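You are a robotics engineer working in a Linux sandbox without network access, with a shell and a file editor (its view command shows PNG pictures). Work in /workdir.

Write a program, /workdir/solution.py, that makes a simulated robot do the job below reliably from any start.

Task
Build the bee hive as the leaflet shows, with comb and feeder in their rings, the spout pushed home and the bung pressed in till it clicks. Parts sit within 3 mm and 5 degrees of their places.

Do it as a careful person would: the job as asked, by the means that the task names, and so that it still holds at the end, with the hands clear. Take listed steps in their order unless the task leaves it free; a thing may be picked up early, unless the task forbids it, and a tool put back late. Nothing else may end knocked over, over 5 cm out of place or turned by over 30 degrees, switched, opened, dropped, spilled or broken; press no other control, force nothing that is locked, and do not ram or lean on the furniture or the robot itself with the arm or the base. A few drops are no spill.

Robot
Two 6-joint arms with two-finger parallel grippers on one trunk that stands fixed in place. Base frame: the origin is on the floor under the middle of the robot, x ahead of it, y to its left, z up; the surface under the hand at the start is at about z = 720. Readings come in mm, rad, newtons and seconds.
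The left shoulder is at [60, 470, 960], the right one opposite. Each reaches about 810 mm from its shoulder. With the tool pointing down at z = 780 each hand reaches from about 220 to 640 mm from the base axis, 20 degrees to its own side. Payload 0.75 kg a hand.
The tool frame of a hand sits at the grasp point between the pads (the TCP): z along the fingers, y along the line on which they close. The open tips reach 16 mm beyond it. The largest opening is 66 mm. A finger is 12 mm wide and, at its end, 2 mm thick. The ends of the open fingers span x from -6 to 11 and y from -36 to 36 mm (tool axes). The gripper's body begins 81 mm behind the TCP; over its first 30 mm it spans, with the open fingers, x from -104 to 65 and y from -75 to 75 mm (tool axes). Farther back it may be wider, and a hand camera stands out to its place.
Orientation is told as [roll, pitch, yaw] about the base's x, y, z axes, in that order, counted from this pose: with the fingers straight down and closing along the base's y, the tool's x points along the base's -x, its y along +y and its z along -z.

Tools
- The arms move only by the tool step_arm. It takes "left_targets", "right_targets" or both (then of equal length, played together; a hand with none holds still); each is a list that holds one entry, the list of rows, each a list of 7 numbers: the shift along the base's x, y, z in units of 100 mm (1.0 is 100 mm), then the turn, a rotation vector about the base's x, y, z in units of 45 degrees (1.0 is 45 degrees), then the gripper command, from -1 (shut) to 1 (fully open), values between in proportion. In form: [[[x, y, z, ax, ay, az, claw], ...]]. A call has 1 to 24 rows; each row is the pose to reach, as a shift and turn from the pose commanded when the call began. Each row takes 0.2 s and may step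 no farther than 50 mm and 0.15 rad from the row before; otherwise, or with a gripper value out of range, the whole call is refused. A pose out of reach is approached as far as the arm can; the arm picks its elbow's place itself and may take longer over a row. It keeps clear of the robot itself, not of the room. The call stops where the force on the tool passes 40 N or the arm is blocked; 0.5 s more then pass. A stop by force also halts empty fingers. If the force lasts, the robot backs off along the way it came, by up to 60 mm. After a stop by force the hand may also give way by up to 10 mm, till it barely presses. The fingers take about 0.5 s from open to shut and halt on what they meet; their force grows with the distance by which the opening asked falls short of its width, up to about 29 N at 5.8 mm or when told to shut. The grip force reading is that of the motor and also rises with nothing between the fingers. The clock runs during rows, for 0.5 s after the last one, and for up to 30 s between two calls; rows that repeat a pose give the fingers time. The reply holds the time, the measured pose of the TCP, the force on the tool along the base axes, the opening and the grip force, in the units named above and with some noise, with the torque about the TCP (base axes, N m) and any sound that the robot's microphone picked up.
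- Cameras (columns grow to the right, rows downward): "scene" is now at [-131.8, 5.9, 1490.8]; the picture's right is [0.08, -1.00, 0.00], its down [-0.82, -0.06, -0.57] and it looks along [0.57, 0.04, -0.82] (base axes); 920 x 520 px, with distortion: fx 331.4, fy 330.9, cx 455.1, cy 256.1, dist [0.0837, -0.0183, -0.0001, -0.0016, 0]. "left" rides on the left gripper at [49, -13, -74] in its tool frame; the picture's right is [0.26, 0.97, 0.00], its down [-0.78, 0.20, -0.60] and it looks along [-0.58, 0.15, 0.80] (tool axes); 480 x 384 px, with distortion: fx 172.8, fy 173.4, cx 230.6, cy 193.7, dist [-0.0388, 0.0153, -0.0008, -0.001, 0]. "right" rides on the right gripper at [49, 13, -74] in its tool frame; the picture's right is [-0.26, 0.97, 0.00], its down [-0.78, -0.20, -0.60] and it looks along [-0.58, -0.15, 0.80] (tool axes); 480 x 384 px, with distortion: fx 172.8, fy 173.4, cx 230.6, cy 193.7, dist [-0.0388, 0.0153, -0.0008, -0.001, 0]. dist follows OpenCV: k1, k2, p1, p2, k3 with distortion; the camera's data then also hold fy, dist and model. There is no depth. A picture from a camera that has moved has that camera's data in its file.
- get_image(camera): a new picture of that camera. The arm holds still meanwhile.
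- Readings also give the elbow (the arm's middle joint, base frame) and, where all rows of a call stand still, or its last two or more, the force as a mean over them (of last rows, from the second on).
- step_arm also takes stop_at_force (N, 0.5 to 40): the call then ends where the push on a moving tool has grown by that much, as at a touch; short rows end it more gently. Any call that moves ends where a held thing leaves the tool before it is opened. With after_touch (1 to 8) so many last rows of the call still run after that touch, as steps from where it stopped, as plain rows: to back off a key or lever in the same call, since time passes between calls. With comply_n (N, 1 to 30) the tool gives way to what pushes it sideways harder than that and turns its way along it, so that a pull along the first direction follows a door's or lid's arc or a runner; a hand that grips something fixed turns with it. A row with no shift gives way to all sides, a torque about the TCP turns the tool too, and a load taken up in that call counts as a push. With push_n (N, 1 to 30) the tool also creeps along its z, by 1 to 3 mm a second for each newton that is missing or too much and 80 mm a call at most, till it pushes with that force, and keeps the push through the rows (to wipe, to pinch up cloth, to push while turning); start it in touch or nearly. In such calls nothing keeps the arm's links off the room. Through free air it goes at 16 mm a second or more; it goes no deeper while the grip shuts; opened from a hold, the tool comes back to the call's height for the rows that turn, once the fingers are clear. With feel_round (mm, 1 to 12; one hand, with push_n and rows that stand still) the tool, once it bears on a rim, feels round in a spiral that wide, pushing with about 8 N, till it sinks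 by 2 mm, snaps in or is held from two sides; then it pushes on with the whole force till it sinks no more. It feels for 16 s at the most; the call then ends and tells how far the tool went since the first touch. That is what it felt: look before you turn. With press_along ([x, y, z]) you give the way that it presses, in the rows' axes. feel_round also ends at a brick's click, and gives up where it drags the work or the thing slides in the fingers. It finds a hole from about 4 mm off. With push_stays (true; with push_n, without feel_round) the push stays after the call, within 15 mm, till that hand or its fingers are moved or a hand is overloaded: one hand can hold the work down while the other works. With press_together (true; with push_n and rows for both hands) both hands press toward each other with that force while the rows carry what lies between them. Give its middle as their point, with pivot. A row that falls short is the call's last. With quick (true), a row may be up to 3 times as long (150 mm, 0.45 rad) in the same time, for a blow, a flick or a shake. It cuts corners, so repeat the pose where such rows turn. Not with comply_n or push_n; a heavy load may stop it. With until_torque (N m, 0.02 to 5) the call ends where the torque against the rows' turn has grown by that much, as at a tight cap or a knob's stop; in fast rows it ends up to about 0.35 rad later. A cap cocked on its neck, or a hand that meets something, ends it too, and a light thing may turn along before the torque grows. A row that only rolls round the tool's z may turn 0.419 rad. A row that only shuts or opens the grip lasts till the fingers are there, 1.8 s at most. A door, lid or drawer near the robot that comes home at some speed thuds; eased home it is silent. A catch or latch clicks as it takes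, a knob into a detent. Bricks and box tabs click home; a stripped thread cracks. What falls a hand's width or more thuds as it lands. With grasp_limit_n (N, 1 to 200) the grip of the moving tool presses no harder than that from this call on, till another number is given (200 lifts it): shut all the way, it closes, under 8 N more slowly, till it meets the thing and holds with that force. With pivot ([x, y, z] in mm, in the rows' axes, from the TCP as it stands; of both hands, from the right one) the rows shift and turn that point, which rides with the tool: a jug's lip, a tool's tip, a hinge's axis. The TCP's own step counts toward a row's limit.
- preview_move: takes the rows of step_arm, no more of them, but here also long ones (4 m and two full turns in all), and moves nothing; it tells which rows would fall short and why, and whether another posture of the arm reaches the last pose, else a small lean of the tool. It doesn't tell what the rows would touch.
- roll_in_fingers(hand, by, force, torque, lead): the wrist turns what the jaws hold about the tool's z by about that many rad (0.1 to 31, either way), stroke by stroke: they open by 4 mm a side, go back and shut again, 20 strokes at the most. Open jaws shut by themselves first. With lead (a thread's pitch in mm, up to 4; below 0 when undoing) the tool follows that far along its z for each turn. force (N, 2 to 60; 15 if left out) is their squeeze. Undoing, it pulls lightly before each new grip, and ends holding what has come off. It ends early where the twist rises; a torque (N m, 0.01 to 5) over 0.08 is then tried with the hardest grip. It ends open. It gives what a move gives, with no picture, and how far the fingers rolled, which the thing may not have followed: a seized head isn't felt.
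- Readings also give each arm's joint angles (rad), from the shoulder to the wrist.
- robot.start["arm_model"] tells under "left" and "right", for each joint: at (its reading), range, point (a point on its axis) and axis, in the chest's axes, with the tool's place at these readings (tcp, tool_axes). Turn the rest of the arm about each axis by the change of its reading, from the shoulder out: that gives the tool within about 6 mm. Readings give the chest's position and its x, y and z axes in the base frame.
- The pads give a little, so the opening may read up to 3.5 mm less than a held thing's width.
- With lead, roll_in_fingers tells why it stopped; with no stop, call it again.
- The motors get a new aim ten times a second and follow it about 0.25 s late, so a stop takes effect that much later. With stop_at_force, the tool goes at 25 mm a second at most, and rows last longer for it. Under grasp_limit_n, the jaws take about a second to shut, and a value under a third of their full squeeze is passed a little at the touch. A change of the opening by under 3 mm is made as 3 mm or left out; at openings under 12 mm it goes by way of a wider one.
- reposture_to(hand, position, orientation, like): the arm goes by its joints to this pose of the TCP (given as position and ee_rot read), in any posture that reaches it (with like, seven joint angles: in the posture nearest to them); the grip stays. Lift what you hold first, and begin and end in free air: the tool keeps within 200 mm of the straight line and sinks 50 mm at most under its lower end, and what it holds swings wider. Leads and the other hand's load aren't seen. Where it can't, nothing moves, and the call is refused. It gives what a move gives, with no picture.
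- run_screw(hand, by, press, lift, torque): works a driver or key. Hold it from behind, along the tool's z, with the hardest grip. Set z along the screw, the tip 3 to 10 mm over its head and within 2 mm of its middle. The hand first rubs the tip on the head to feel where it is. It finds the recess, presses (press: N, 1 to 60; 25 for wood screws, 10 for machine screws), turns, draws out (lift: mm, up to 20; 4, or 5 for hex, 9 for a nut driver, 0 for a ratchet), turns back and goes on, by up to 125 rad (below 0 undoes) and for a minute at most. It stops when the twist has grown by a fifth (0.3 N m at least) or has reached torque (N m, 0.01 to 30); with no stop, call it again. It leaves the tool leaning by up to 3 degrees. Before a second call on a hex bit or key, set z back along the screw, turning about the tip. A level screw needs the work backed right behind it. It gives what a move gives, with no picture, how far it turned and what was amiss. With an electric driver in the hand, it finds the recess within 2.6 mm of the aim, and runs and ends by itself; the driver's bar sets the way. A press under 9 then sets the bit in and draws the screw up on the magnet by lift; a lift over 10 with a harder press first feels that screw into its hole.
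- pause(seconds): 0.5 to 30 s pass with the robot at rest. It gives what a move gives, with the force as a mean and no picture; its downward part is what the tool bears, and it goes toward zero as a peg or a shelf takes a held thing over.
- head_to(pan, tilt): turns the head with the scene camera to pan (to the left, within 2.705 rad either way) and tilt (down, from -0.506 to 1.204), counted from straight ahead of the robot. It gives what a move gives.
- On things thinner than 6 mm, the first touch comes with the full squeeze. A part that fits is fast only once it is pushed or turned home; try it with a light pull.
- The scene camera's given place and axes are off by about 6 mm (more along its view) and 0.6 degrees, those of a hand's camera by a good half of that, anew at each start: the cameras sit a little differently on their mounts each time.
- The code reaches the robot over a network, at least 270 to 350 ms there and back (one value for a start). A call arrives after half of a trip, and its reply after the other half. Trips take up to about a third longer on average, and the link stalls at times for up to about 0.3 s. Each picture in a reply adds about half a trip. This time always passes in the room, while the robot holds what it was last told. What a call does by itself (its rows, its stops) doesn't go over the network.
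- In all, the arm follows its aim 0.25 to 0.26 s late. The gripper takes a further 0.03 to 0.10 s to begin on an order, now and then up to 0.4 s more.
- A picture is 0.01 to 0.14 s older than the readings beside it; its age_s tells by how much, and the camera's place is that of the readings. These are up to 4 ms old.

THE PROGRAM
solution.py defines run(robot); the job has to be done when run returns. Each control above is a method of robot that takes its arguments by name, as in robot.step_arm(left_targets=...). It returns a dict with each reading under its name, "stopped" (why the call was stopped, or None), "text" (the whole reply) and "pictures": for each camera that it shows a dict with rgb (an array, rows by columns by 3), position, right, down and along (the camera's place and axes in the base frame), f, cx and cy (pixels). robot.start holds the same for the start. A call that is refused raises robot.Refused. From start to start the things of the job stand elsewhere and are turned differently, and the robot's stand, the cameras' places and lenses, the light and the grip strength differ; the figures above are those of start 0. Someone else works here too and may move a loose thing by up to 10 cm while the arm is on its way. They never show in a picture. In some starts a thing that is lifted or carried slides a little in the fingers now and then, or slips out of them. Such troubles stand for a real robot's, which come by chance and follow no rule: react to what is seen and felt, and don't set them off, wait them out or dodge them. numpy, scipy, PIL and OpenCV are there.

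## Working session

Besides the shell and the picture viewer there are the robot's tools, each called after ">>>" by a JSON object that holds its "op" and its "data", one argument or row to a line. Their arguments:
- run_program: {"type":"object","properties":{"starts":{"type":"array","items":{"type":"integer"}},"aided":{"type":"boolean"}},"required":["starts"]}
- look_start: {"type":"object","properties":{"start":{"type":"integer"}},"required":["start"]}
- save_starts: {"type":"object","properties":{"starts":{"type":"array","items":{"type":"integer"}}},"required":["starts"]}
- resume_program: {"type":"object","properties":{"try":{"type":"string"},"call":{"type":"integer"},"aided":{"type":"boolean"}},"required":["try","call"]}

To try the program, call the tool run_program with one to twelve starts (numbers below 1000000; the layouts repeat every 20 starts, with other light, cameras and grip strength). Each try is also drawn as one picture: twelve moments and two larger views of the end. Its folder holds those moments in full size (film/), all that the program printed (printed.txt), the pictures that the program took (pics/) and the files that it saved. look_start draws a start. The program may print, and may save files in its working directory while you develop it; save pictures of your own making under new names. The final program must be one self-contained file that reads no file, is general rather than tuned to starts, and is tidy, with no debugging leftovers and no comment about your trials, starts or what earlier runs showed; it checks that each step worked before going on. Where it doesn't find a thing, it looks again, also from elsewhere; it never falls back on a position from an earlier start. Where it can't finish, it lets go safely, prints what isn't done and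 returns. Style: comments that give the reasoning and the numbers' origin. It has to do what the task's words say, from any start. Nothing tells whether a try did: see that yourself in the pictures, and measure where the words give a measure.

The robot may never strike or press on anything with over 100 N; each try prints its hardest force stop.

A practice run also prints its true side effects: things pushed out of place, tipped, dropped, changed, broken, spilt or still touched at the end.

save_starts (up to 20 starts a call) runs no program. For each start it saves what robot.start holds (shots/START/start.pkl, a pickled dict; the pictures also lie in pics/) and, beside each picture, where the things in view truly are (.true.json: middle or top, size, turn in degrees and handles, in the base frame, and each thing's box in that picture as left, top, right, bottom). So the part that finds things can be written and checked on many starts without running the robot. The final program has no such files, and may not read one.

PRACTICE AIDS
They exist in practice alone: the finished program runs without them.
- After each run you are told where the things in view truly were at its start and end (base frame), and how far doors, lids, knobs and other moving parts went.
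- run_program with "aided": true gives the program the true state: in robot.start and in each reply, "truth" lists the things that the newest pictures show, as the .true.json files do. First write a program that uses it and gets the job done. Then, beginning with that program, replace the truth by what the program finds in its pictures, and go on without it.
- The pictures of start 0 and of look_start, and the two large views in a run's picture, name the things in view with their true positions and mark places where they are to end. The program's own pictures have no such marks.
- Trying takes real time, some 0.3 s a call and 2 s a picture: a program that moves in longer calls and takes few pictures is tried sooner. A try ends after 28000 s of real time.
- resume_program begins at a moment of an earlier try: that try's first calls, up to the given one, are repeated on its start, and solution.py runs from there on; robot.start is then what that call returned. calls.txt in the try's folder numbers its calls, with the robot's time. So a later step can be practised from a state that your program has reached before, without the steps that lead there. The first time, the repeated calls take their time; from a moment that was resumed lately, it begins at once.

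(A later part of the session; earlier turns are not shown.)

```bash
cd /workdir/src; cat d_arm.py e_world.py
```

```text
# ---------------------------------------------------------------- the arms
# Link lengths and joint ranges are those of robot.start['arm_model'].

SHOULDER = {'left': np.array([60.0, 470, 960]), 'right': np.array([60.0, -470, 960])}
MIRROR = {'left': -1, 'right': 1}       # the left arm counts joints 1, 4 and 6 the other way
UPPER_ARM, FOREARM, WRIST_TO_TCP = np.array([60.0, 0, 300]), 300.0, 199.8
JOINT_RANGE = np.array([[-3.05, -1.81, 0.03, -3.05, -1.83, -3.05],
                        [3.05, 1.22, 3.10, 3.05, 2.19, 3.05]])
DOWN = turn(Y, 180)                     # the tool's pose at roll = pitch = yaw = 0
# A finger's half width and thickness along the tool's z; its middle is at x = 3.
FINGER = np.array([[-75, 23, 26], [-45, 30, 26], [-20, 17, 19], [0, 10, 8.5], [16, 5.2, 2]])
FULL_OPENING = 66.0
PAD = shift(3, 0, 8)                    # midway between the spots with which the fingers hold
GRIPPER = [box(-22, 26, -75, 75, -103, -72),        # the fingers' rail
           box(26, 60, -36, 36, -100, -73),         # the camera
           box(-104, -22, -40, 40, -150, -100),     # the housing
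           box(-40, 45, -45, 45, -200, -100)]       # motor and wrist


def links(side, q):
    """Points on the six joints' axes, these axes, and the tool's pose."""
    sign = MIRROR[side]
    A = rot(Z * sign * q[0])
    B = A @ rot(Y * q[1])
    C = B @ rot(Y * q[2])
    D = C @ rot(Z * sign * q[3])
    R = D @ rot(Y * q[4]) @ rot(Z * sign * q[5])
    shoulder = SHOULDER[side]
    elbow = shoulder + B @ UPPER_ARM
    wrist = elbow + C[:, 2] * FOREARM
    return (np.array([shoulder, shoulder, elbow, wrist, wrist, wrist]),
            np.array([sign * Z, A[:, 1], A[:, 1], sign * C[:, 2], D[:, 1], sign * R[:, 2]]),
            pose(R, wrist + R[:, 2] * WRIST_TO_TCP))


def forward(side, q):
    return links(side, q)[2]


def jacobian(side, q, point=0 * Z):
    """The twist about a point, in base axes, that each joint gives the tool."""
    points, axes, _ = links(side, q)
    return np.c_[np.cross(axes, point - points), axes].T


def inverse(side, T):
    """Joint angles with the elbow up and the wrist bent forward, or None."""
    wrist = T[:3, 3] - T[:3, 2] * WRIST_TO_TCP - SHOULDER[side]
    a, b, c = norm(UPPER_ARM), FOREARM, norm(wrist)
    if not 50 < c < a + b:
        return None
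    azimuth = np.arctan2(wrist[1], wrist[0])
    zenith = np.arccos(wrist[2] / c)
    upper = zenith - np.arccos((a * a + c * c - b * b) / (2 * a * c))
    upper -= np.arctan2(UPPER_ARM[0], UPPER_ARM[2])
    fore = zenith + np.arccos((b * b + c * c - a * a) / (2 * b * c))
    M = (rot(Z * azimuth) @ rot(Y * fore)).T @ T[:3, :3]
    sign = MIRROR[side]
    return np.array([sign * azimuth, upper, fore - upper, sign * np.arctan2(M[1, 2], M[0, 2]),
                     np.arccos(np.clip(M[2, 2], -1, 1)), sign * np.arctan2(M[2, 1], -M[2, 0])])


def finger_size(z):
    return np.interp(z, FINGER[:, 0], FINGER[:, 1]), np.interp(z, FINGER[:, 0], FINGER[:, 2])


def arm_solids(side, q, opening, margin=0):
    """The arm as groups for Solids; the links are cylinders of 45 mm radius."""
    points, _, tool = links(side, q)
    hand = list(GRIPPER)
    cuts = (16, 8, 0, -10, -20, -45, -75)
    for z1, z0 in zip(cuts, cuts[1:]):
        width, thickness = np.maximum(finger_size(z0), finger_size(z1))
        hand += [box(PAD[0, 3] - width - margin, PAD[0, 3] + width + margin,
                     s * (opening / 2 - margin), s * (opening / 2 + thickness + margin),
                     z0, z1 + margin) for s in (-1, 1)]
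    return [(tool, hand)] + [(pose(aligning(Z, b - a), a), [post(0, 0, 45, -30, norm(b - a) + 30)])
                             for a, b in (points[1:3], points[2:4])]


def hand_points(opening):
    """Points on the hand's skin in the tool's frame, and the extra room each needs."""
    fingers = []
    for z in (16, 10, 3, -5, -14, -24, -34, -45, -58, -70):
        width, thickness = finger_size(z)
        fingers += [(PAD[0, 3] + x * width, s * (opening / 2 + y * thickness), z) for s in (-1, 1)
                    for x, y in ((-1, 0), (0, 0), (1, 0), (-0.6, 1), (0.6, 1))]
    body = np.vstack([box_edges(solid, 16)[:, :3] for solid in GRIPPER])
    return np.vstack([fingers, body]), np.r_[np.zeros(len(fingers)), np.full(len(body), 5.0)]


# ---------------------------------------------------------------- the estimate

# The joints read wrong by an offset that stays, chiefly in the wrist (the 2 to 6
# degrees of the robot's data), and by a wobble that changes with posture and load.
OFFSET = np.array([0.6, 0.6, 0.6, 3.0, 3.0, 3.0]) * DEG
WOBBLE = np.array([0.03, 0.04, 0.04, 0.07, 0.07, 0.07]) * DEG
GOOD_SCORE = 0.3        # edges times colour; chance matches stay below 0.25
GOOD_FIT = 0.36         # share of edges met; chance fits on wood grain stay below 0.3


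class World:
    """A Kalman filter over a tree of frames: tools, cameras and parts.

    Each frame but the tools has a parent (None is the base), a pose in it, and
    six states for a twist of that pose. A held part hangs on its tool, a built
    one on the floor, so a picture of any of them tells about all that it rides on.
    """

    def __init__(self):
        blocks = [f'{side} {kind}' for side in SIDES for kind in ('offset', 'wobble', 'camera')]
        blocks += ['scene camera', *SHAPES]
        self.slot = {name: slice(6 * i, 6 * i + 6) for i, name in enumerate(blocks)}
        self.P = np.zeros((6 * len(blocks),) * 2)
        self.parent, self.local, self.errors = {}, {}, {}
        self.q, self.opening = {}, {}
        for side in SIDES:
            for kind, sigma in (('offset', OFFSET), ('wobble', WOBBLE)):
                self.errors[f'{side} {kind}'] = np.zeros(6)
                self.loosen(f'{side} {kind}', np.diag(sigma ** 2))

    def parts(self):
        return [name for name in SHAPES if name in self.local]

    def error(self, side):
        return self.errors[f'{side} offset'] + self.errors[f'{side} wobble']

    def joints(self, side):
        return self.q[side] + self.error(side)

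    def read(self, side, q):
        """Takes new joint readings. The wobble is renewed over some 0.3 rad of travel."""
        keep = np.exp(-np.abs(q - self.q.get(side, q)).max() / 0.3)
        self.q[side], name = q, f'{side} wobble'
        self.errors[name] *= keep
        self.P[self.slot[name]] *= keep
        self.P[:, self.slot[name]] *= keep
        self.loosen(name, (1 - keep ** 2) * np.diag(WOBBLE ** 2))

    def locate(self, name):
        """A frame's pose, and its twist about the base's origin by each state."""
        if name is None or name in SIDES:
            T, J = np.eye(4), np.zeros((6, len(self.P)))
            if name:
                T = forward(name, self.joints(name))
                for kind in ('offset', 'wobble'):
                    J[:, self.slot[f'{name} {kind}']] = jacobian(name, self.joints(name))
            return T, J
        T, J = self.locate(self.parent[name])
        T = T @ self.local[name]
        J[:, self.slot[name]] += adjoint(T)
        return T, J

    def pose(self, name):
        return self.locate(name)[0]

    def relative(self, a, b):
        """The pose of b in a, and the twist of b in its own frame by each state."""
        (A, JA), (B, JB) = self.locate(a), self.locate(b)
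        return inv(A) @ B, adjoint(inv(B)) @ (JB - JA)

    def doubt(self, a, b):
        J = self.relative(a, b)[1]
        return J @ self.P @ J.T

    def loosen(self, name, covariance):
        self.P[self.slot[name], self.slot[name]] += covariance

    def put(self, name, parent, T, covariance):
        """Forgets what was known of a frame and starts it anew."""
        self.parent[name], self.local[name] = parent, T
        self.P[self.slot[name]] = self.P[:, self.slot[name]] = 0
        self.loosen(name, covariance)

    def forget(self, name):
        self.local.pop(name, None)
        self.parent.pop(name, None)

    def attach(self, name, parent, covariance):
        """Hangs a part on another frame, where it is now."""
        A = np.eye(len(self.P))
        self.local[name], A[self.slot[name]] = self.relative(parent, name)
        self.parent[name], self.P = parent, A @ self.P @ A.T
        self.loosen(name, covariance)

    def reframe(self, name, T):
        """Moves a part's frame by T within the part, which looks the same that way."""
        A = np.eye(len(self.P))
        A[self.slot[name], self.slot[name]] = adjoint(inv(T))
        self.local[name], self.P = self.local[name] @ T, A @ self.P @ A.T

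    def pinch(self, name, side, G):
        """Hangs a part on a hand that has shut on it, aiming at the grasp G.

        The flat pads centre the part and square it up. How it lies in their plane stays open.
        """
        self.attach(name, side, spread((0.5, 3, 0.5), (3, 1, 3), G @ PAD))
        fixed = [1, 3, 5]

        def measure():
            T, J = self.relative(name, side)
            return twist(inv(T) @ G)[fixed], J[fixed]

        self.update(measure, spread(0.5, (1.2, 0, 0.7))[fixed][:, fixed])

    def slip(self, name, amount):
        """Allows that a part has slid by so many mm: between the pads, or on what it lies on."""
        if self.parent[name] in SIDES:
            slide = spread((1, 0.15, 1), (0.5, 1.2, 0.2), inv(self.local[name]) @ PAD)
        else:
            slide = spread((1, 1, 0), (0, 0, 0.5), inv(self.rest(name)))
        self.loosen(name, amount ** 2 * slide)

    def update(self, measure, R, gate=np.inf):
        """Takes in measure() = (residual, its Jacobian), unless it is too unlikely."""
        total = np.zeros(len(self.P))
        for _ in range(3):
            residual, H = measure()
            innovation = residual + H @ total
            weight = np.linalg.inv(H @ self.P @ H.T + R)
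            if not total.any() and innovation @ weight @ innovation > gate:
                return False
            K = self.P @ H.T @ weight
            step = K @ innovation - total
            total += step
            for name in self.errors:
                self.errors[name] += step[self.slot[name]]
            for name in self.local:
                self.local[name] = self.local[name] @ nudge(step[self.slot[name]])
        A = np.eye(len(self.P)) - K @ H
        self.P = A @ self.P @ A.T + K @ R @ K.T
        return True

    def rest(self, name):
        """The way of resting that a part's pose is nearest to."""
        upright = self.pose(name)[2, 2]
        return min(SHAPES[name].rests, key=lambda rest: abs(rest[2, 2] - upright))

    def footprint(self, name):
        return self.pose(name) @ inv(self.rest(name))

    def area(self):
        """Corners of the table's top as far as the leaflet. The boards lie about its middle."""
        if not all(board in self.local for board in BOARDS):
            return np.array([270.0, -680]), np.array([720.0, 680])
        middle = np.mean([self.pose(board)[:2, 3] for board in BOARDS], 0)
        return middle - (205, 540), middle + (215, 540)

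    def ground(self, name, T):
        """The height of the table or board under a part at T, None if it may hang over an edge."""
        if name in BOARDS:
            return TABLE_Z
        points = apply(T, np.vstack([SHAPES[name].centre, SHAPES[name].skin]))
        for board in set(BOARDS) & set(self.local):
            inside = (150, 155) - np.abs(apply(inv(self.pose(board)), points)[:, :2])
            if inside[0].min() > 10:
                return TABLE_Z + BOARD_H
            if inside.min(1).max() > -5:
                return None
        return TABLE_Z

    def aloft(self, name):
        """Whether a part is on something higher than a board."""
        return self.footprint(name)[2, 3] > TABLE_Z + 2 * BOARD_H + 2

    def stand(self, name):
        """Takes in that a loose part stands level on the table or on a board, if it can be so."""
        if SHAPES[name].round and lying(self.pose(name)):
            self.reframe(name, turn(Z, heading(self.pose(name)[2, :3])))
        if self.aloft(name):
            return
        height, sigma = self.ground(name, self.pose(name)), np.array([0.2, 0.15 * DEG, 0.15 * DEG])
        if height is None:
            height, sigma = TABLE_Z + BOARD_H / 2, np.array([3, 4 * DEG, 4 * DEG])
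        elif self.rest(name) is not SHAPES[name].rests[0]:      # a tapered part lies at a slant
            sigma = np.array([1, 6 * DEG, 6 * DEG])

        def measure():
            F, J = self.footprint(name), self.locate(name)[1]
            rise = np.r_[Z, np.cross(F[:3, 3], Z)] @ J
            return np.r_[height - F[2, 3], np.cross(F[:3, 2], Z)[:2]], np.vstack([rise, J[3:5]])

        self.update(measure, np.diag(sigma ** 2), gate=30)

    def groups(self, leave_out=(), margin=0):
        """Groups for Solids of all parts and arms but the named ones."""
        groups = [(self.pose(name), SHAPES[name].solids)
                  for name in self.parts() if name not in leave_out]
        for side in SIDES:
            if side not in leave_out:
                groups += arm_solids(side, self.joints(side), self.opening[side], margin)
        return groups

    def sight(self, picture, name):
        view = inv(self.pose(f'{picture.camera} camera'))
        # A board lies under the other parts, and a misplaced one would hide their feet.
        groups = self.groups((name, *BOARDS), margin=1.5)
        blockers = Solids([(view @ T, rows) for T, rows in groups])
        return Sight(picture, SHAPES.get(name, FINGERTIPS), blockers)

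    def track(self, picture, name, untwin=False):
        """Fits a part near its expected pose and takes that in; tells whether it could.

        Given a hand's name it fits the open fingertips, which places that hand's camera.
        """
        camera, sight = f'{picture.camera} camera', self.sight(picture, name)
        shape = sight.shape
        T, doubt = self.relative(camera, name)[0], self.doubt(camera, name)
        centre = apply(T, shape.centre)
        about = adjoint(shift(*-shape.centre))
        sigma = np.sqrt((about @ doubt @ about.T).diagonal())
        reach = 3 * sigma[:3].max() * picture.K[0, 0] / norm(centre)
        starts = [T] + (sight.hunt(T, doubt + spread(0.1, 0.1), int(min(reach, 45))) if reach > 3 else [])

        def merit(fit):
            x = twist(inv(T) @ fit[0])
            surprise = x @ np.linalg.solve(doubt + spread(0.5, 0.5), x)
            return fit[3] * min(1, 3 * sight.edges(fit[0])[1]) - 0.002 * surprise

        T, information, pull, met = max((sight.fit(U, 4 * doubt + spread(0.5, 0.5)) for U in starts), key=merit)
        rows, share = sight.edges(T)
        if len(rows) < 15 or (share < 0.2 and reach > 12):
            return False
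        if met < GOOD_FIT + max(0, 4 / len(rows) - 0.06) and sight.match(T, 0)[0] < GOOD_SCORE:
            return False
        if untwin:
            T, information, pull = self.untwin(sight, name, T, information, pull)
        R = np.linalg.inv(information + np.linalg.inv(spread(200, 200)))
        pull = R @ pull

        def measure():
            expected, J = self.relative(camera, name)
            return twist(inv(expected) @ T) + pull, J

        # However many edges there are, blur and shading shift them all by a part of
        # a pixel. That much doubt stays across the view, and in proportion along it.
        bias = (0.15 if picture.camera in SIDES else 0.4) * norm(centre) / picture.K[0, 0]
        # The shape's own errors add to it, and in a partial view no errors cancel.
        bias = np.hypot(bias, shape.blur) / min(1, 2 * share)
        depth = np.r_[T[:3, :3].T @ centre, 0 * Z] * bias / shape.radius
        R += np.outer(depth, depth) + spread(bias, (1 + shape.round) * bias / shape.radius / DEG,
                                             shift(*rows[:, :3].mean(0)))
        if name in SIDES:       # the fingertips' own outline is known no better than this
            R += spread(0.4, 0.3)
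        return self.update(measure, R, gate=35)

    def follow(self, picture, names, slider, amounts):
        """Tracks parts that ride on the slider. While none fits, it allows for ever more of a slide."""
        P = self.P.copy()
        for amount in amounts:
            self.slip(slider, amount)
            if any([self.track(picture, name) for name in names]):
                return True
        self.P = P
        return False

    def untwin(self, sight, name, T, information, pull):
        """Turns a part round if its pegs or its entrance show better that way."""
        shape = SHAPES[name]
        twins = [shift(*shape.centre) @ turn(Z, angle) @ shift(*-shape.centre) for angle in shape.twins]
        support, twin = max(((sight.support(T @ twin), twin) for twin in twins),
                            key=first, default=(-np.inf, None))
        if support < sight.support(T) + 2:
            return T, information, pull
        self.reframe(name, twin)
        return sight.fit(T @ twin, spread(3, 3), (2, 1.5))[:3]

    def scan(self, picture, name, rest, height, circles, under=()):
        """Looks for a part resting so at this height, within the circles (middle, radius).

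        Gives pairs of a score and a pose, the best first. Only the parts under it may overlap it.
        """
        shape, sight = SHAPES[name], self.sight(picture, name)
        camera = self.pose(f'{picture.camera} camera')
        view, middle = inv(camera), apply(rest, shape.centre)
        taken = [(inv(self.pose(other)), SHAPES[other]) for other in self.parts()
                 if other not in (name, *under) and (other in BOARDS) == (name in BOARDS)]
        low, high = self.area()
        yaws = range(0, 360, 20) if lying(rest) else shape.yaws

        def placed(spot, yaw):
            return shift(*spot[:2], height) @ turn(Z, yaw) @ shift(*-middle[:2], 0) @ rest

        def within(spot, margin=0):
            return all(norm(spot[:2] - point[:2]) < radius + margin for point, radius in circles)

        def attempt(spot, yaw, reach):
            score, T = sight.match(view @ placed(spot, yaw), reach)
            ray = camera[:3, :3] @ apply(T, shape.centre)
            spot = camera[:3, 3] + ray * (height + middle[2] - camera[2, 3]) / ray[2]
            gaps = [norm(np.maximum(np.abs(apply(into, spot) - other.centre) - other.half, 0))
                    for into, other in taken]
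            free = min(gaps, default=np.inf) > 0.5 * shape.radius
            return score * (free and within(spot) and (low < spot[:2]).all() and (spot[:2] < high).all()), spot, yaw

        # Within a tile of a ninth of the camera's height the perspective hardly
        # changes, so there the part's picture can simply be shifted about.
        tile = max(20, (camera[2, 3] - height) / 9)
        found = []
        for spot in grid(*map(np.arange, low, high + tile / 2, (tile, tile)), [height + middle[2]]):
            seen = apply(view, spot)
            if not within(spot, tile) or not picture.within(picture.pixels(seen)) or seen[2] < 0.5 * norm(seen):
                continue
            reach = int(min(0.65 * tile * picture.K[0, 0] / seen[2], 30))
            if sight.evidence(view @ placed(spot, yaws[0]), reach)[1].max() > 0.25:
                found.append(max((attempt(spot, yaw, reach) for yaw in yaws), key=first))
        found.sort(key=first, reverse=True)
        steps = (-5, -2.5, 0, 2.5, 5) if len(yaws) > 1 else (0,)
        results = []
        for _, spot, yaw in found[:8]:
            _, spot, yaw = max((attempt(spot, yaw + step, 4) for step in steps), key=first)
            score, spot, yaw = max((attempt(spot, yaw + twin, 1) for twin in (0, *shape.twins)), key=first)
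            results.append((score, placed(spot, yaw)))
        return sorted(results, key=first, reverse=True)

    def search(self, picture, name, circles=(), fallen=False):
        """Like scan(), on the table. A fallen part may rest in any way, and on other parts."""
        rests, places = SHAPES[name].rests, [(TABLE_Z + (name not in BOARDS) * BOARD_H / 2, circles)]
        hive = [part for part in self.parts() if part == 'floor' or self.parent[part] not in (None, *SIDES)]
        for other in set(self.parts()) - {name}:
            point = self.pose(other)[:3, 3]
            places += [(point[2] + level, [*circles, (point, 80)], hive if other in hive else [other])
                       for level in SHAPES[other].levels]
        if not fallen:
            return self.scan(picture, name, rests[0], *places[0])
        others, finds = Solids(self.groups((name, *BOARDS))), []
        for rest, place in itertools.product(rests, places):
            finds += [(score, T) for score, T in self.scan(picture, name, rest, *place)
                      if others.distance(apply(T, SHAPES[name].skin)).min() > -6][:2]
        return sorted(finds, key=first, reverse=True)
```

```bash
cd /workdir/src; cat f_rig.py
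```

```text
# ---------------------------------------------------------------- moving

STIFFNESS = np.array([120, 190, 190, 90, 90, 60]) * 1e3     # N mm per rad of lag
# N, from the parts' volumes; the small ones are too light to matter.
WEIGHT = {'blue frame': 3.3, 'green frame': 2.8, 'first yellow frame': 2.6,
          'second yellow frame': 2.6, 'lid': 2.2, 'comb': 0.4}
ROOM = 15.0     # mm kept between a travelling hand and everything else
PARK = {side: shift(280, SHOULDER[side][1], 1080) @ DOWN for side in SIDES}


def other_side(side):
    return SIDES[side == 'left']


def strain(q):
    """How awkward a posture is; inf near a joint's stop, the stretched arm or wrist."""
    if q is None or q[2] < 0.62 or q[4] < 0.25:
        return np.inf
    margin = np.minimum(q - JOINT_RANGE[0], JOINT_RANGE[1] - q).min()
    if margin < 0.06:
        return np.inf
    return (2 * max(0, 0.95 - q[2]) + max(0, 0.6 - q[4]) + max(0, q[4] - 1.8)
            + 10 * max(0, 0.16 - margin) + 0.15 * q[3] ** 2 + 0.04 * q[5] ** 2)


def raised(side, T, rise):
    """The pose lifted, and drawn in as far as keeps the wrist within 585 mm."""
    T = shift(0, 0, rise) @ T
    wrist = T[:3, 3] - T[:3, 2] * WRIST_TO_TCP - SHOULDER[side]
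    excess = norm(wrist[:2]) - np.sqrt(max(585 ** 2 - wrist[2] ** 2, 0))
    return shift(*-unit(wrist[:2]) * np.clip(excess, 0, rise), 0) @ T


def distance_apart(A, B):
    """mm between two poses, a rad counting as the 300 mm of a row's limits."""
    x = twist(inv(A) @ B)
    return max(norm(x[:3]), 300 * norm(x[3:]))


def straight(side, A, B, step):
    """Postures along the straight line from A (left out) to B; None if one is out of reach."""
    n = int(np.ceil(distance_apart(A, B) / step + 1e-6))
    path = [inverse(side, between(A, B, k / n)) for k in range(1, n + 1)]
    return None if any(q is None for q in path) else path


def sweep(side, qa, qb, step):
    """Postures from qa (left out) to qb, evenly in the joints, at most step apart."""
    poses = [forward(side, q) for q in np.linspace(qa, qb, 7)]
    longest = 6.2 * max(map(distance_apart, poses, poses[1:]))
    n = int(np.ceil(max(longest, 250 * np.abs(qb - qa).max()) / step + 1e-6))
    return list(np.linspace(qa, qb, n + 1)[1:])


def stroked(side, q, point, stroke):
    """The posture with the wrist turned so that a point of the tool makes a level stroke.

    The wrist has little play, unlike the big joints. A stroke is (x, y, turn about z),
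    the turn counted by its way at a frame's pegs, some 50 mm from the middle.
    """
    J = jacobian(side, q, apply(forward(side, q), point))[[0, 1, 5], 3:] * [[1], [1], [50]]
    return q + np.r_[0, 0, 0, np.linalg.pinv(J, 0.05) @ stroke]


def spiral(reach):
    """Strokes that wind outward in two rounds and back in a third, with a slight twisting."""
    k = np.arange(1, 25)
    size = reach * np.interp(k, (0, 15, 19, 24), (0.25, 1, 1, 0))
    return size[:, None] * np.c_[np.cos(k * np.pi / 4), np.sin(k * np.pi / 4), 0.3 * np.sin(1.9 * k)]


class Rig:
    """The robot together with the estimate. Poses and postures here are true ones."""

    def __init__(self, robot):
        self.robot, self.world = robot, World()
        self.asked = dict.fromkeys(SIDES, FULL_OPENING)
        self.aim, self.trim, self.mount, self.clicked = {}, {}, {}, False
        self.take(robot.start)
        self.take_aim()
        for side in SIDES:
            told = Picture(side, robot.start['pictures'][side]).told
            self.mount[side] = inv(forward(side, self.world.q[side])) @ told
            self.world.put(f'{side} camera', side, self.mount[side], spread(3, 0.3))

    def take_aim(self):
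        """At the start and after a stop, the robot commands what keeps the arms where they are.

        aim is the commanded posture, trim the part of the lag that slack() misses.
        """
        for side, q in self.world.q.items():
            self.aim[side], self.trim[side] = q + self.slack(side, q)[0], np.zeros(6)

    def take(self, reply):
        """Takes in a reply. Its tool poses are finer than its joint angles."""
        self.reply = reply
        self.clicked |= any(sound in str(reply.get('heard')) for sound in ('snap', 'click'))
        for side in SIDES:
            roll, pitch, yaw = reply[f'{side}_ee_rot']
            T = pose(rot(Z * yaw) @ rot(Y * pitch) @ rot(X * roll), reply[f'{side}_position'])
            q, coarse = inverse(side, T @ DOWN), np.delete(reply[f'{side}_joint angles'], 2)
            self.world.read(side, coarse if q is None or np.abs(q - coarse).max() > 0.03 else q)
            self.world.opening[side] = reply[f'{side}_opening']

    def picture(self, camera):
        picture = Picture(camera, self.robot.get_image(camera=camera)['pictures'][camera])
        picture.prepare()
        if camera in SIDES:     # the arm may have crept since its last reading
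            q = inverse(camera, picture.told @ inv(self.mount[camera]))
            if q is not None and np.abs(q - self.world.q[camera]).max() < 0.05:
                self.world.read(camera, q)
        return picture

    def held(self, side):
        return next((name for name, parent in self.world.parent.items()
                     if parent == side and name in SHAPES), None)

    # -- clearance

    def obstacles(self, side, leave_out=(), more=()):
        """All that this hand and its load must keep off."""
        (_, right), (back, left) = self.world.area()
        room = [box(-500, 1500, -1500, 1500, 0, TABLE_Z),
                box(-500, 190, -1500, 1500, 0, 840),                # the robot's platform
                box(back + 10, 1500, -1500, 1500, 0, 1000),         # the leaflet
                box(250, 1500, right - 35, -1500, 0, 900),          # the next table, with a mill's crank
                box(250, 1500, right - 130, -1500, 0, 1400),        # the mill
                box(250, 1500, left + 250, 1500, 0, 1100)]          # the counter
        room += [post(*shoulder[:2], 110, 0, 1010) for shoulder in SHOULDER.values()]
        groups = self.world.groups((side, self.held(side), *leave_out))
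        return Solids(groups + [(np.eye(4), room)] + list(more))

    def clearance(self, side, path, obstacles, opening=None, load=None):
        """The least room along a path; load holds further points in the tool's frame."""
        points, extra = hand_points(self.world.opening[side] if opening is None else opening)
        least = np.inf
        for q in path:
            joints, _, T = links(side, q)
            forearm = np.linspace(joints[2], joints[3], 7)
            least = min(least, (obstacles.distance(apply(T, points)) - extra).min(),
                        obstacles.distance(forearm, 120).min() - 45)
            if load is not None:
                least = min(least, obstacles.distance(apply(T, load)).min())
            if least < 0:
                break
        return least

    def load(self, side):
        name = self.held(side)
        return apply(self.world.local[name], SHAPES[name].skin) if name else None

    # -- commands

    def slack(self, side, q):
        """Sag and play of the joints, in rad.

        At rest the command minus the reading is the sag plus or minus the play, by
        the way the joint last moved. Both grow with the weight that a joint bears.
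        """
        points, _, T = links(side, q)
        out = (norm(points[3, :2] - SHOULDER[side][:2]) / 550) ** 2
        sag = np.array([0, -5 - 15 * out, -12 - 4 * out, 0, 3, 0]) * 1e-3
        play = np.array([5.5, 4 + 11 * out, 7, 2.3, 1.5, 3.3]) * 1e-3
        name = self.held(side)
        if name in WEIGHT:
            centre = apply(T @ self.world.local[name], SHAPES[name].centre)
            bend = WEIGHT[name] * jacobian(side, q, centre)[2] / STIFFNESS
            return sag + bend, play + 0.3 * np.abs(bend)
        return sag, play

    def command(self, side, commands, hold=0, **options):
        """Plays commanded postures as rows. A stop or a slip ends it with a Setback."""
        rows = []
        for q in commands:
            rows += sweep(side, rows[-1] if rows else self.aim[side], q, 44)
        rows += rows[-1:] * hold
        claw = 2 * self.asked[side] / FULL_OPENING - 1
        while rows:
            chunk, rows, A = rows[:24], rows[24:], forward(side, self.aim[side])
            poses = [forward(side, q) for q in chunk]
            targets = [np.r_[(T[:3, 3] - A[:3, 3]) / 100,
                             rotvec(T[:3, :3] @ A[:3, :3].T) / (45 * DEG), claw].tolist() for T in poses]
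            openings = dict(self.world.opening)
            self.take(self.robot.step_arm(**{f'{side}_targets': [targets]}, **options))
            self.aim[side] = chunk[-1]
            if self.reply['stopped']:
                self.take_aim()
                raise Setback(f'the {side} arm {self.reply["stopped"]}')
            for hand in SIDES:
                if self.held(hand) and self.world.opening[hand] < openings[hand] - 3.5:
                    raise Setback(f'the {self.held(hand)} slips from the fingers')

    def drive(self, side, path, free=True, hold=0):
        """Follows postures, one a row, each joint's command leading by its sag and play.

        Where nothing can hold the hand back (free), the lag that remains mends the trim.
        Rows count from the robot's own command, so a lag after long moves also mends the aim.
        """
        start = q = self.world.q[side]
        sag, play = self.slack(side, q)
        way = np.clip((self.aim[side] - q - sag - self.trim[side]) / play, -1, 1)
        commands = []
        for target in path - self.world.error(side):
            moves = np.abs(target - q) > 4e-4
            way = np.where(moves, np.sign(target - q), way)
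            if not commands:    # all joints take up their play first, to set off together
                commands.append(q + sag + self.trim[side] + way * play)
            self.trim[side] *= np.exp(-np.abs(target - q).max())
            q = np.where(moves, target, q)
            sag, play = self.slack(side, q)
            commands.append(q + sag + self.trim[side] + way * play)
        self.command(side, commands, hold)
        if distance_apart(forward(side, q), forward(side, self.world.q[side])) > 25:
            raise Setback(f'the {side} arm is held back')
        if free:
            lag = (q - self.world.q[side]) * (q != start)
            self.trim[side] += 0.4 * lag
            self.aim[side] = self.aim[side] - 0.2 * lag * (len(path) > 6)

    def press(self, side, T, force, way=-Z, reach=0):
        """Presses with the tips, by leading the joints till their springs give that force.

        Under load the hand drifts aside, so 2 N a mm steer it back in line with the pose T.
        Strokes of the wrist then free what has wedged.
        """
        q, tips = self.world.q[side], 16 * Z
        drift = apply(self.world.pose(side), tips) - apply(T, tips)
        load = force * way - np.clip(2 * (drift - (drift @ way) * way), -5, 5)
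        lead = load @ jacobian(side, q, apply(forward(side, q), tips))[:3] / STIFFNESS
        sag, play = self.slack(side, q)
        command = q + sag + lead + np.clip(lead, -play, play)
        rocking = [stroked(side, command, tips, stroke) for stroke in spiral(reach)[12:] if reach]
        self.command(side, [*np.linspace(self.aim[side], command, 4)[1:], *rocking], hold=3)

    def grip(self, side, opening, force=200):
        self.asked[side] = opening
        self.command(side, [self.aim[side]], hold=2, grasp_limit_n=force)

    def slide(self, side, T, step=12, free=True):
        """Moves the tool straight to T, by step mm a row."""
        path = straight(side, self.world.pose(side), T, step)
        if path is None or np.abs(np.diff([self.world.joints(side)] + path, axis=0)).max() > 1:
            raise Setback(f'the {side} arm cannot go straight there')
        self.drive(side, path, free, hold=1)

    def lift(self, side, rise):
        self.slide(side, raised(side, self.world.pose(side), rise))

    def settle(self, side, T, point, tolerance=(0.7, 0.7, 2), axes=np.eye(3)):
        """Brings a point that rides on the tool to where it is with the tool at T.

        The tolerances hold along the given axes. Every move of the three big joints
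        ends about a millimetre at random, so as few of them as possible take part,
        and the wrist does the rest at the price of a slight tilt.
        """
        scale = np.r_[tolerance, [0.6 * DEG] * 3]
        turned = np.kron(np.eye(2), axes.T) / scale[:, None]
        aim = apply(T @ inv(self.world.pose(side)), point)
        on_tool = apply(inv(T), aim)
        for _ in range(3):
            now, q = self.world.pose(side), self.world.joints(side)
            error = turned @ np.r_[aim - apply(now, on_tool), rotvec(T[:3, :3] @ now[:3, :3].T)]
            if np.abs(error).max() < 1:
                return True
            J = turned @ jacobian(side, q, apply(now, on_tool))
            options = []
            for big in itertools.product((False, True), repeat=3):
                used = np.array(big + (True,) * 3)
                step = np.zeros(6)
                step[used] = np.linalg.lstsq(J[:, used], error, rcond=None)[0]
                options.append((norm(error - J @ step) ** 2 + 1.0 * sum(big), step))
            self.drive(side, [q + min(options, key=first)[1]], hold=1)
        return False

    def wiggle(self, side, poses, point, strokes):
        """Makes for the poses while the wrist strokes a point, one stroke to each pose."""
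        on_tool, path = apply(inv(self.world.pose(side)), point), [inverse(side, T) for T in poses]
        if any(q is None for q in path):
            raise Setback(f'the {side} arm cannot go there')
        self.drive(side, [stroked(side, q, on_tool, stroke) for q, stroke in zip(path, strokes)], False, 1)

    def travel(self, side, goal, opening=None):
        """Goes to a posture by the lowest way that keeps clear: up, across and down."""
        if goal is None:
            raise NoWay(f'the {side} arm does not reach so far')
        if opening is not None:
            self.asked[side] = opening
        start, load, obstacles = self.world.joints(side), self.load(side), self.obstacles(side)
        span = self.world.opening[side] if self.held(side) else self.asked[side]
        A, B = forward(side, start), forward(side, goal)
        step = 30 if self.held(side) else 42
        ends = [self.clearance(side, [q], obstacles, span, load) for q in (start, goal)]
        if ends[1] < 2:
            raise NoWay(f'no room for the {side} hand there')
        park = inverse(side, PARK[side])
        for vias, level in itertools.product(([], [park]), (0, 30, 60, 100, 150, 210, 280)):
            rises = [max(0, min(A[2, 3], B[2, 3]) + level - T[2, 3]) for T in (A, B)]
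            up, down = (straight(side, T, raised(side, T, rise), step) if rise else []
                        for T, rise in zip((A, B), rises))
            if up is None or down is None:
                continue
            up, down = [start] + up, down[::-1] + [goal]
            if max(np.abs(np.diff(leg, axis=0)).max(initial=0) for leg in (up, down)) > 0.6:
                continue
            stops = [up[-1], *vias, down[0]]
            across = [q for a, b in zip(stops, stops[1:]) for q in sweep(side, a, b, step)]
            if (self.clearance(side, across, obstacles, span, load) >= min(ROOM, max(ends) - 2, level + min(ends) - 2)
                    and all(self.clearance(side, leg, obstacles, span, load) >= min(ROOM, end - 2)
                            for leg, end in zip((up, down), ends))):
                return self.drive(side, up[1:] + across + down[1:], hold=1)
        raise NoWay(f'no clear way for the {side} arm')

    def park(self, side):
        """Takes an arm to its waiting place, after the other one if that bars the way."""
        if distance_apart(self.world.pose(side), PARK[side]) > 60:
            try:
                self.travel(side, inverse(side, PARK[side]))
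            except NoWay:
                for hand in (other_side(side), side):
                    self.travel(hand, inverse(hand, PARK[hand]))

    def viewpoint(self, side, target, distances, azimuths, elevations, cost, more=(), room=25):
        """A free posture whose camera has the target in sight, clear of the fingers.

        The azimuths are those of the camera as seen from the target. cost(q, azimuth)
        adds the caller's wishes; more holds groups that will stand in the way.
        """
        mount = self.world.local[f'{side} camera']
        look = mount[:3, :3] @ unit(np.array([0, -0.4, 1]))     # the picture's upper half
        options = []
        for (i, distance), azimuth, (k, elevation) in itertools.product(
                enumerate(distances), azimuths, enumerate(elevations)):
            out = (turn(Z, azimuth) @ turn(Y, -elevation))[:3, 0]
            eye = target + distance * out
            for roll in range(0, 360, 20):
                R = rot(out * roll * DEG) @ aligning(look, -out)
                q = inverse(side, pose(R, eye - R @ mount[:3, 3]))
                if strain(q) < np.inf:
                    options.append((strain(q) + cost(q, azimuth) + 0.4 * (i + k), q, eye))
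        obstacles, between_us = self.obstacles(side, more=more), self.obstacles(side)
        for _, q, eye in sorted(options, key=first):
            if (not between_us.hide((target + 0.35 * (eye - target))[None], eye)[0]
                    and self.clearance(side, [q], obstacles, FULL_OPENING) >= room):
                return q
        return None
```

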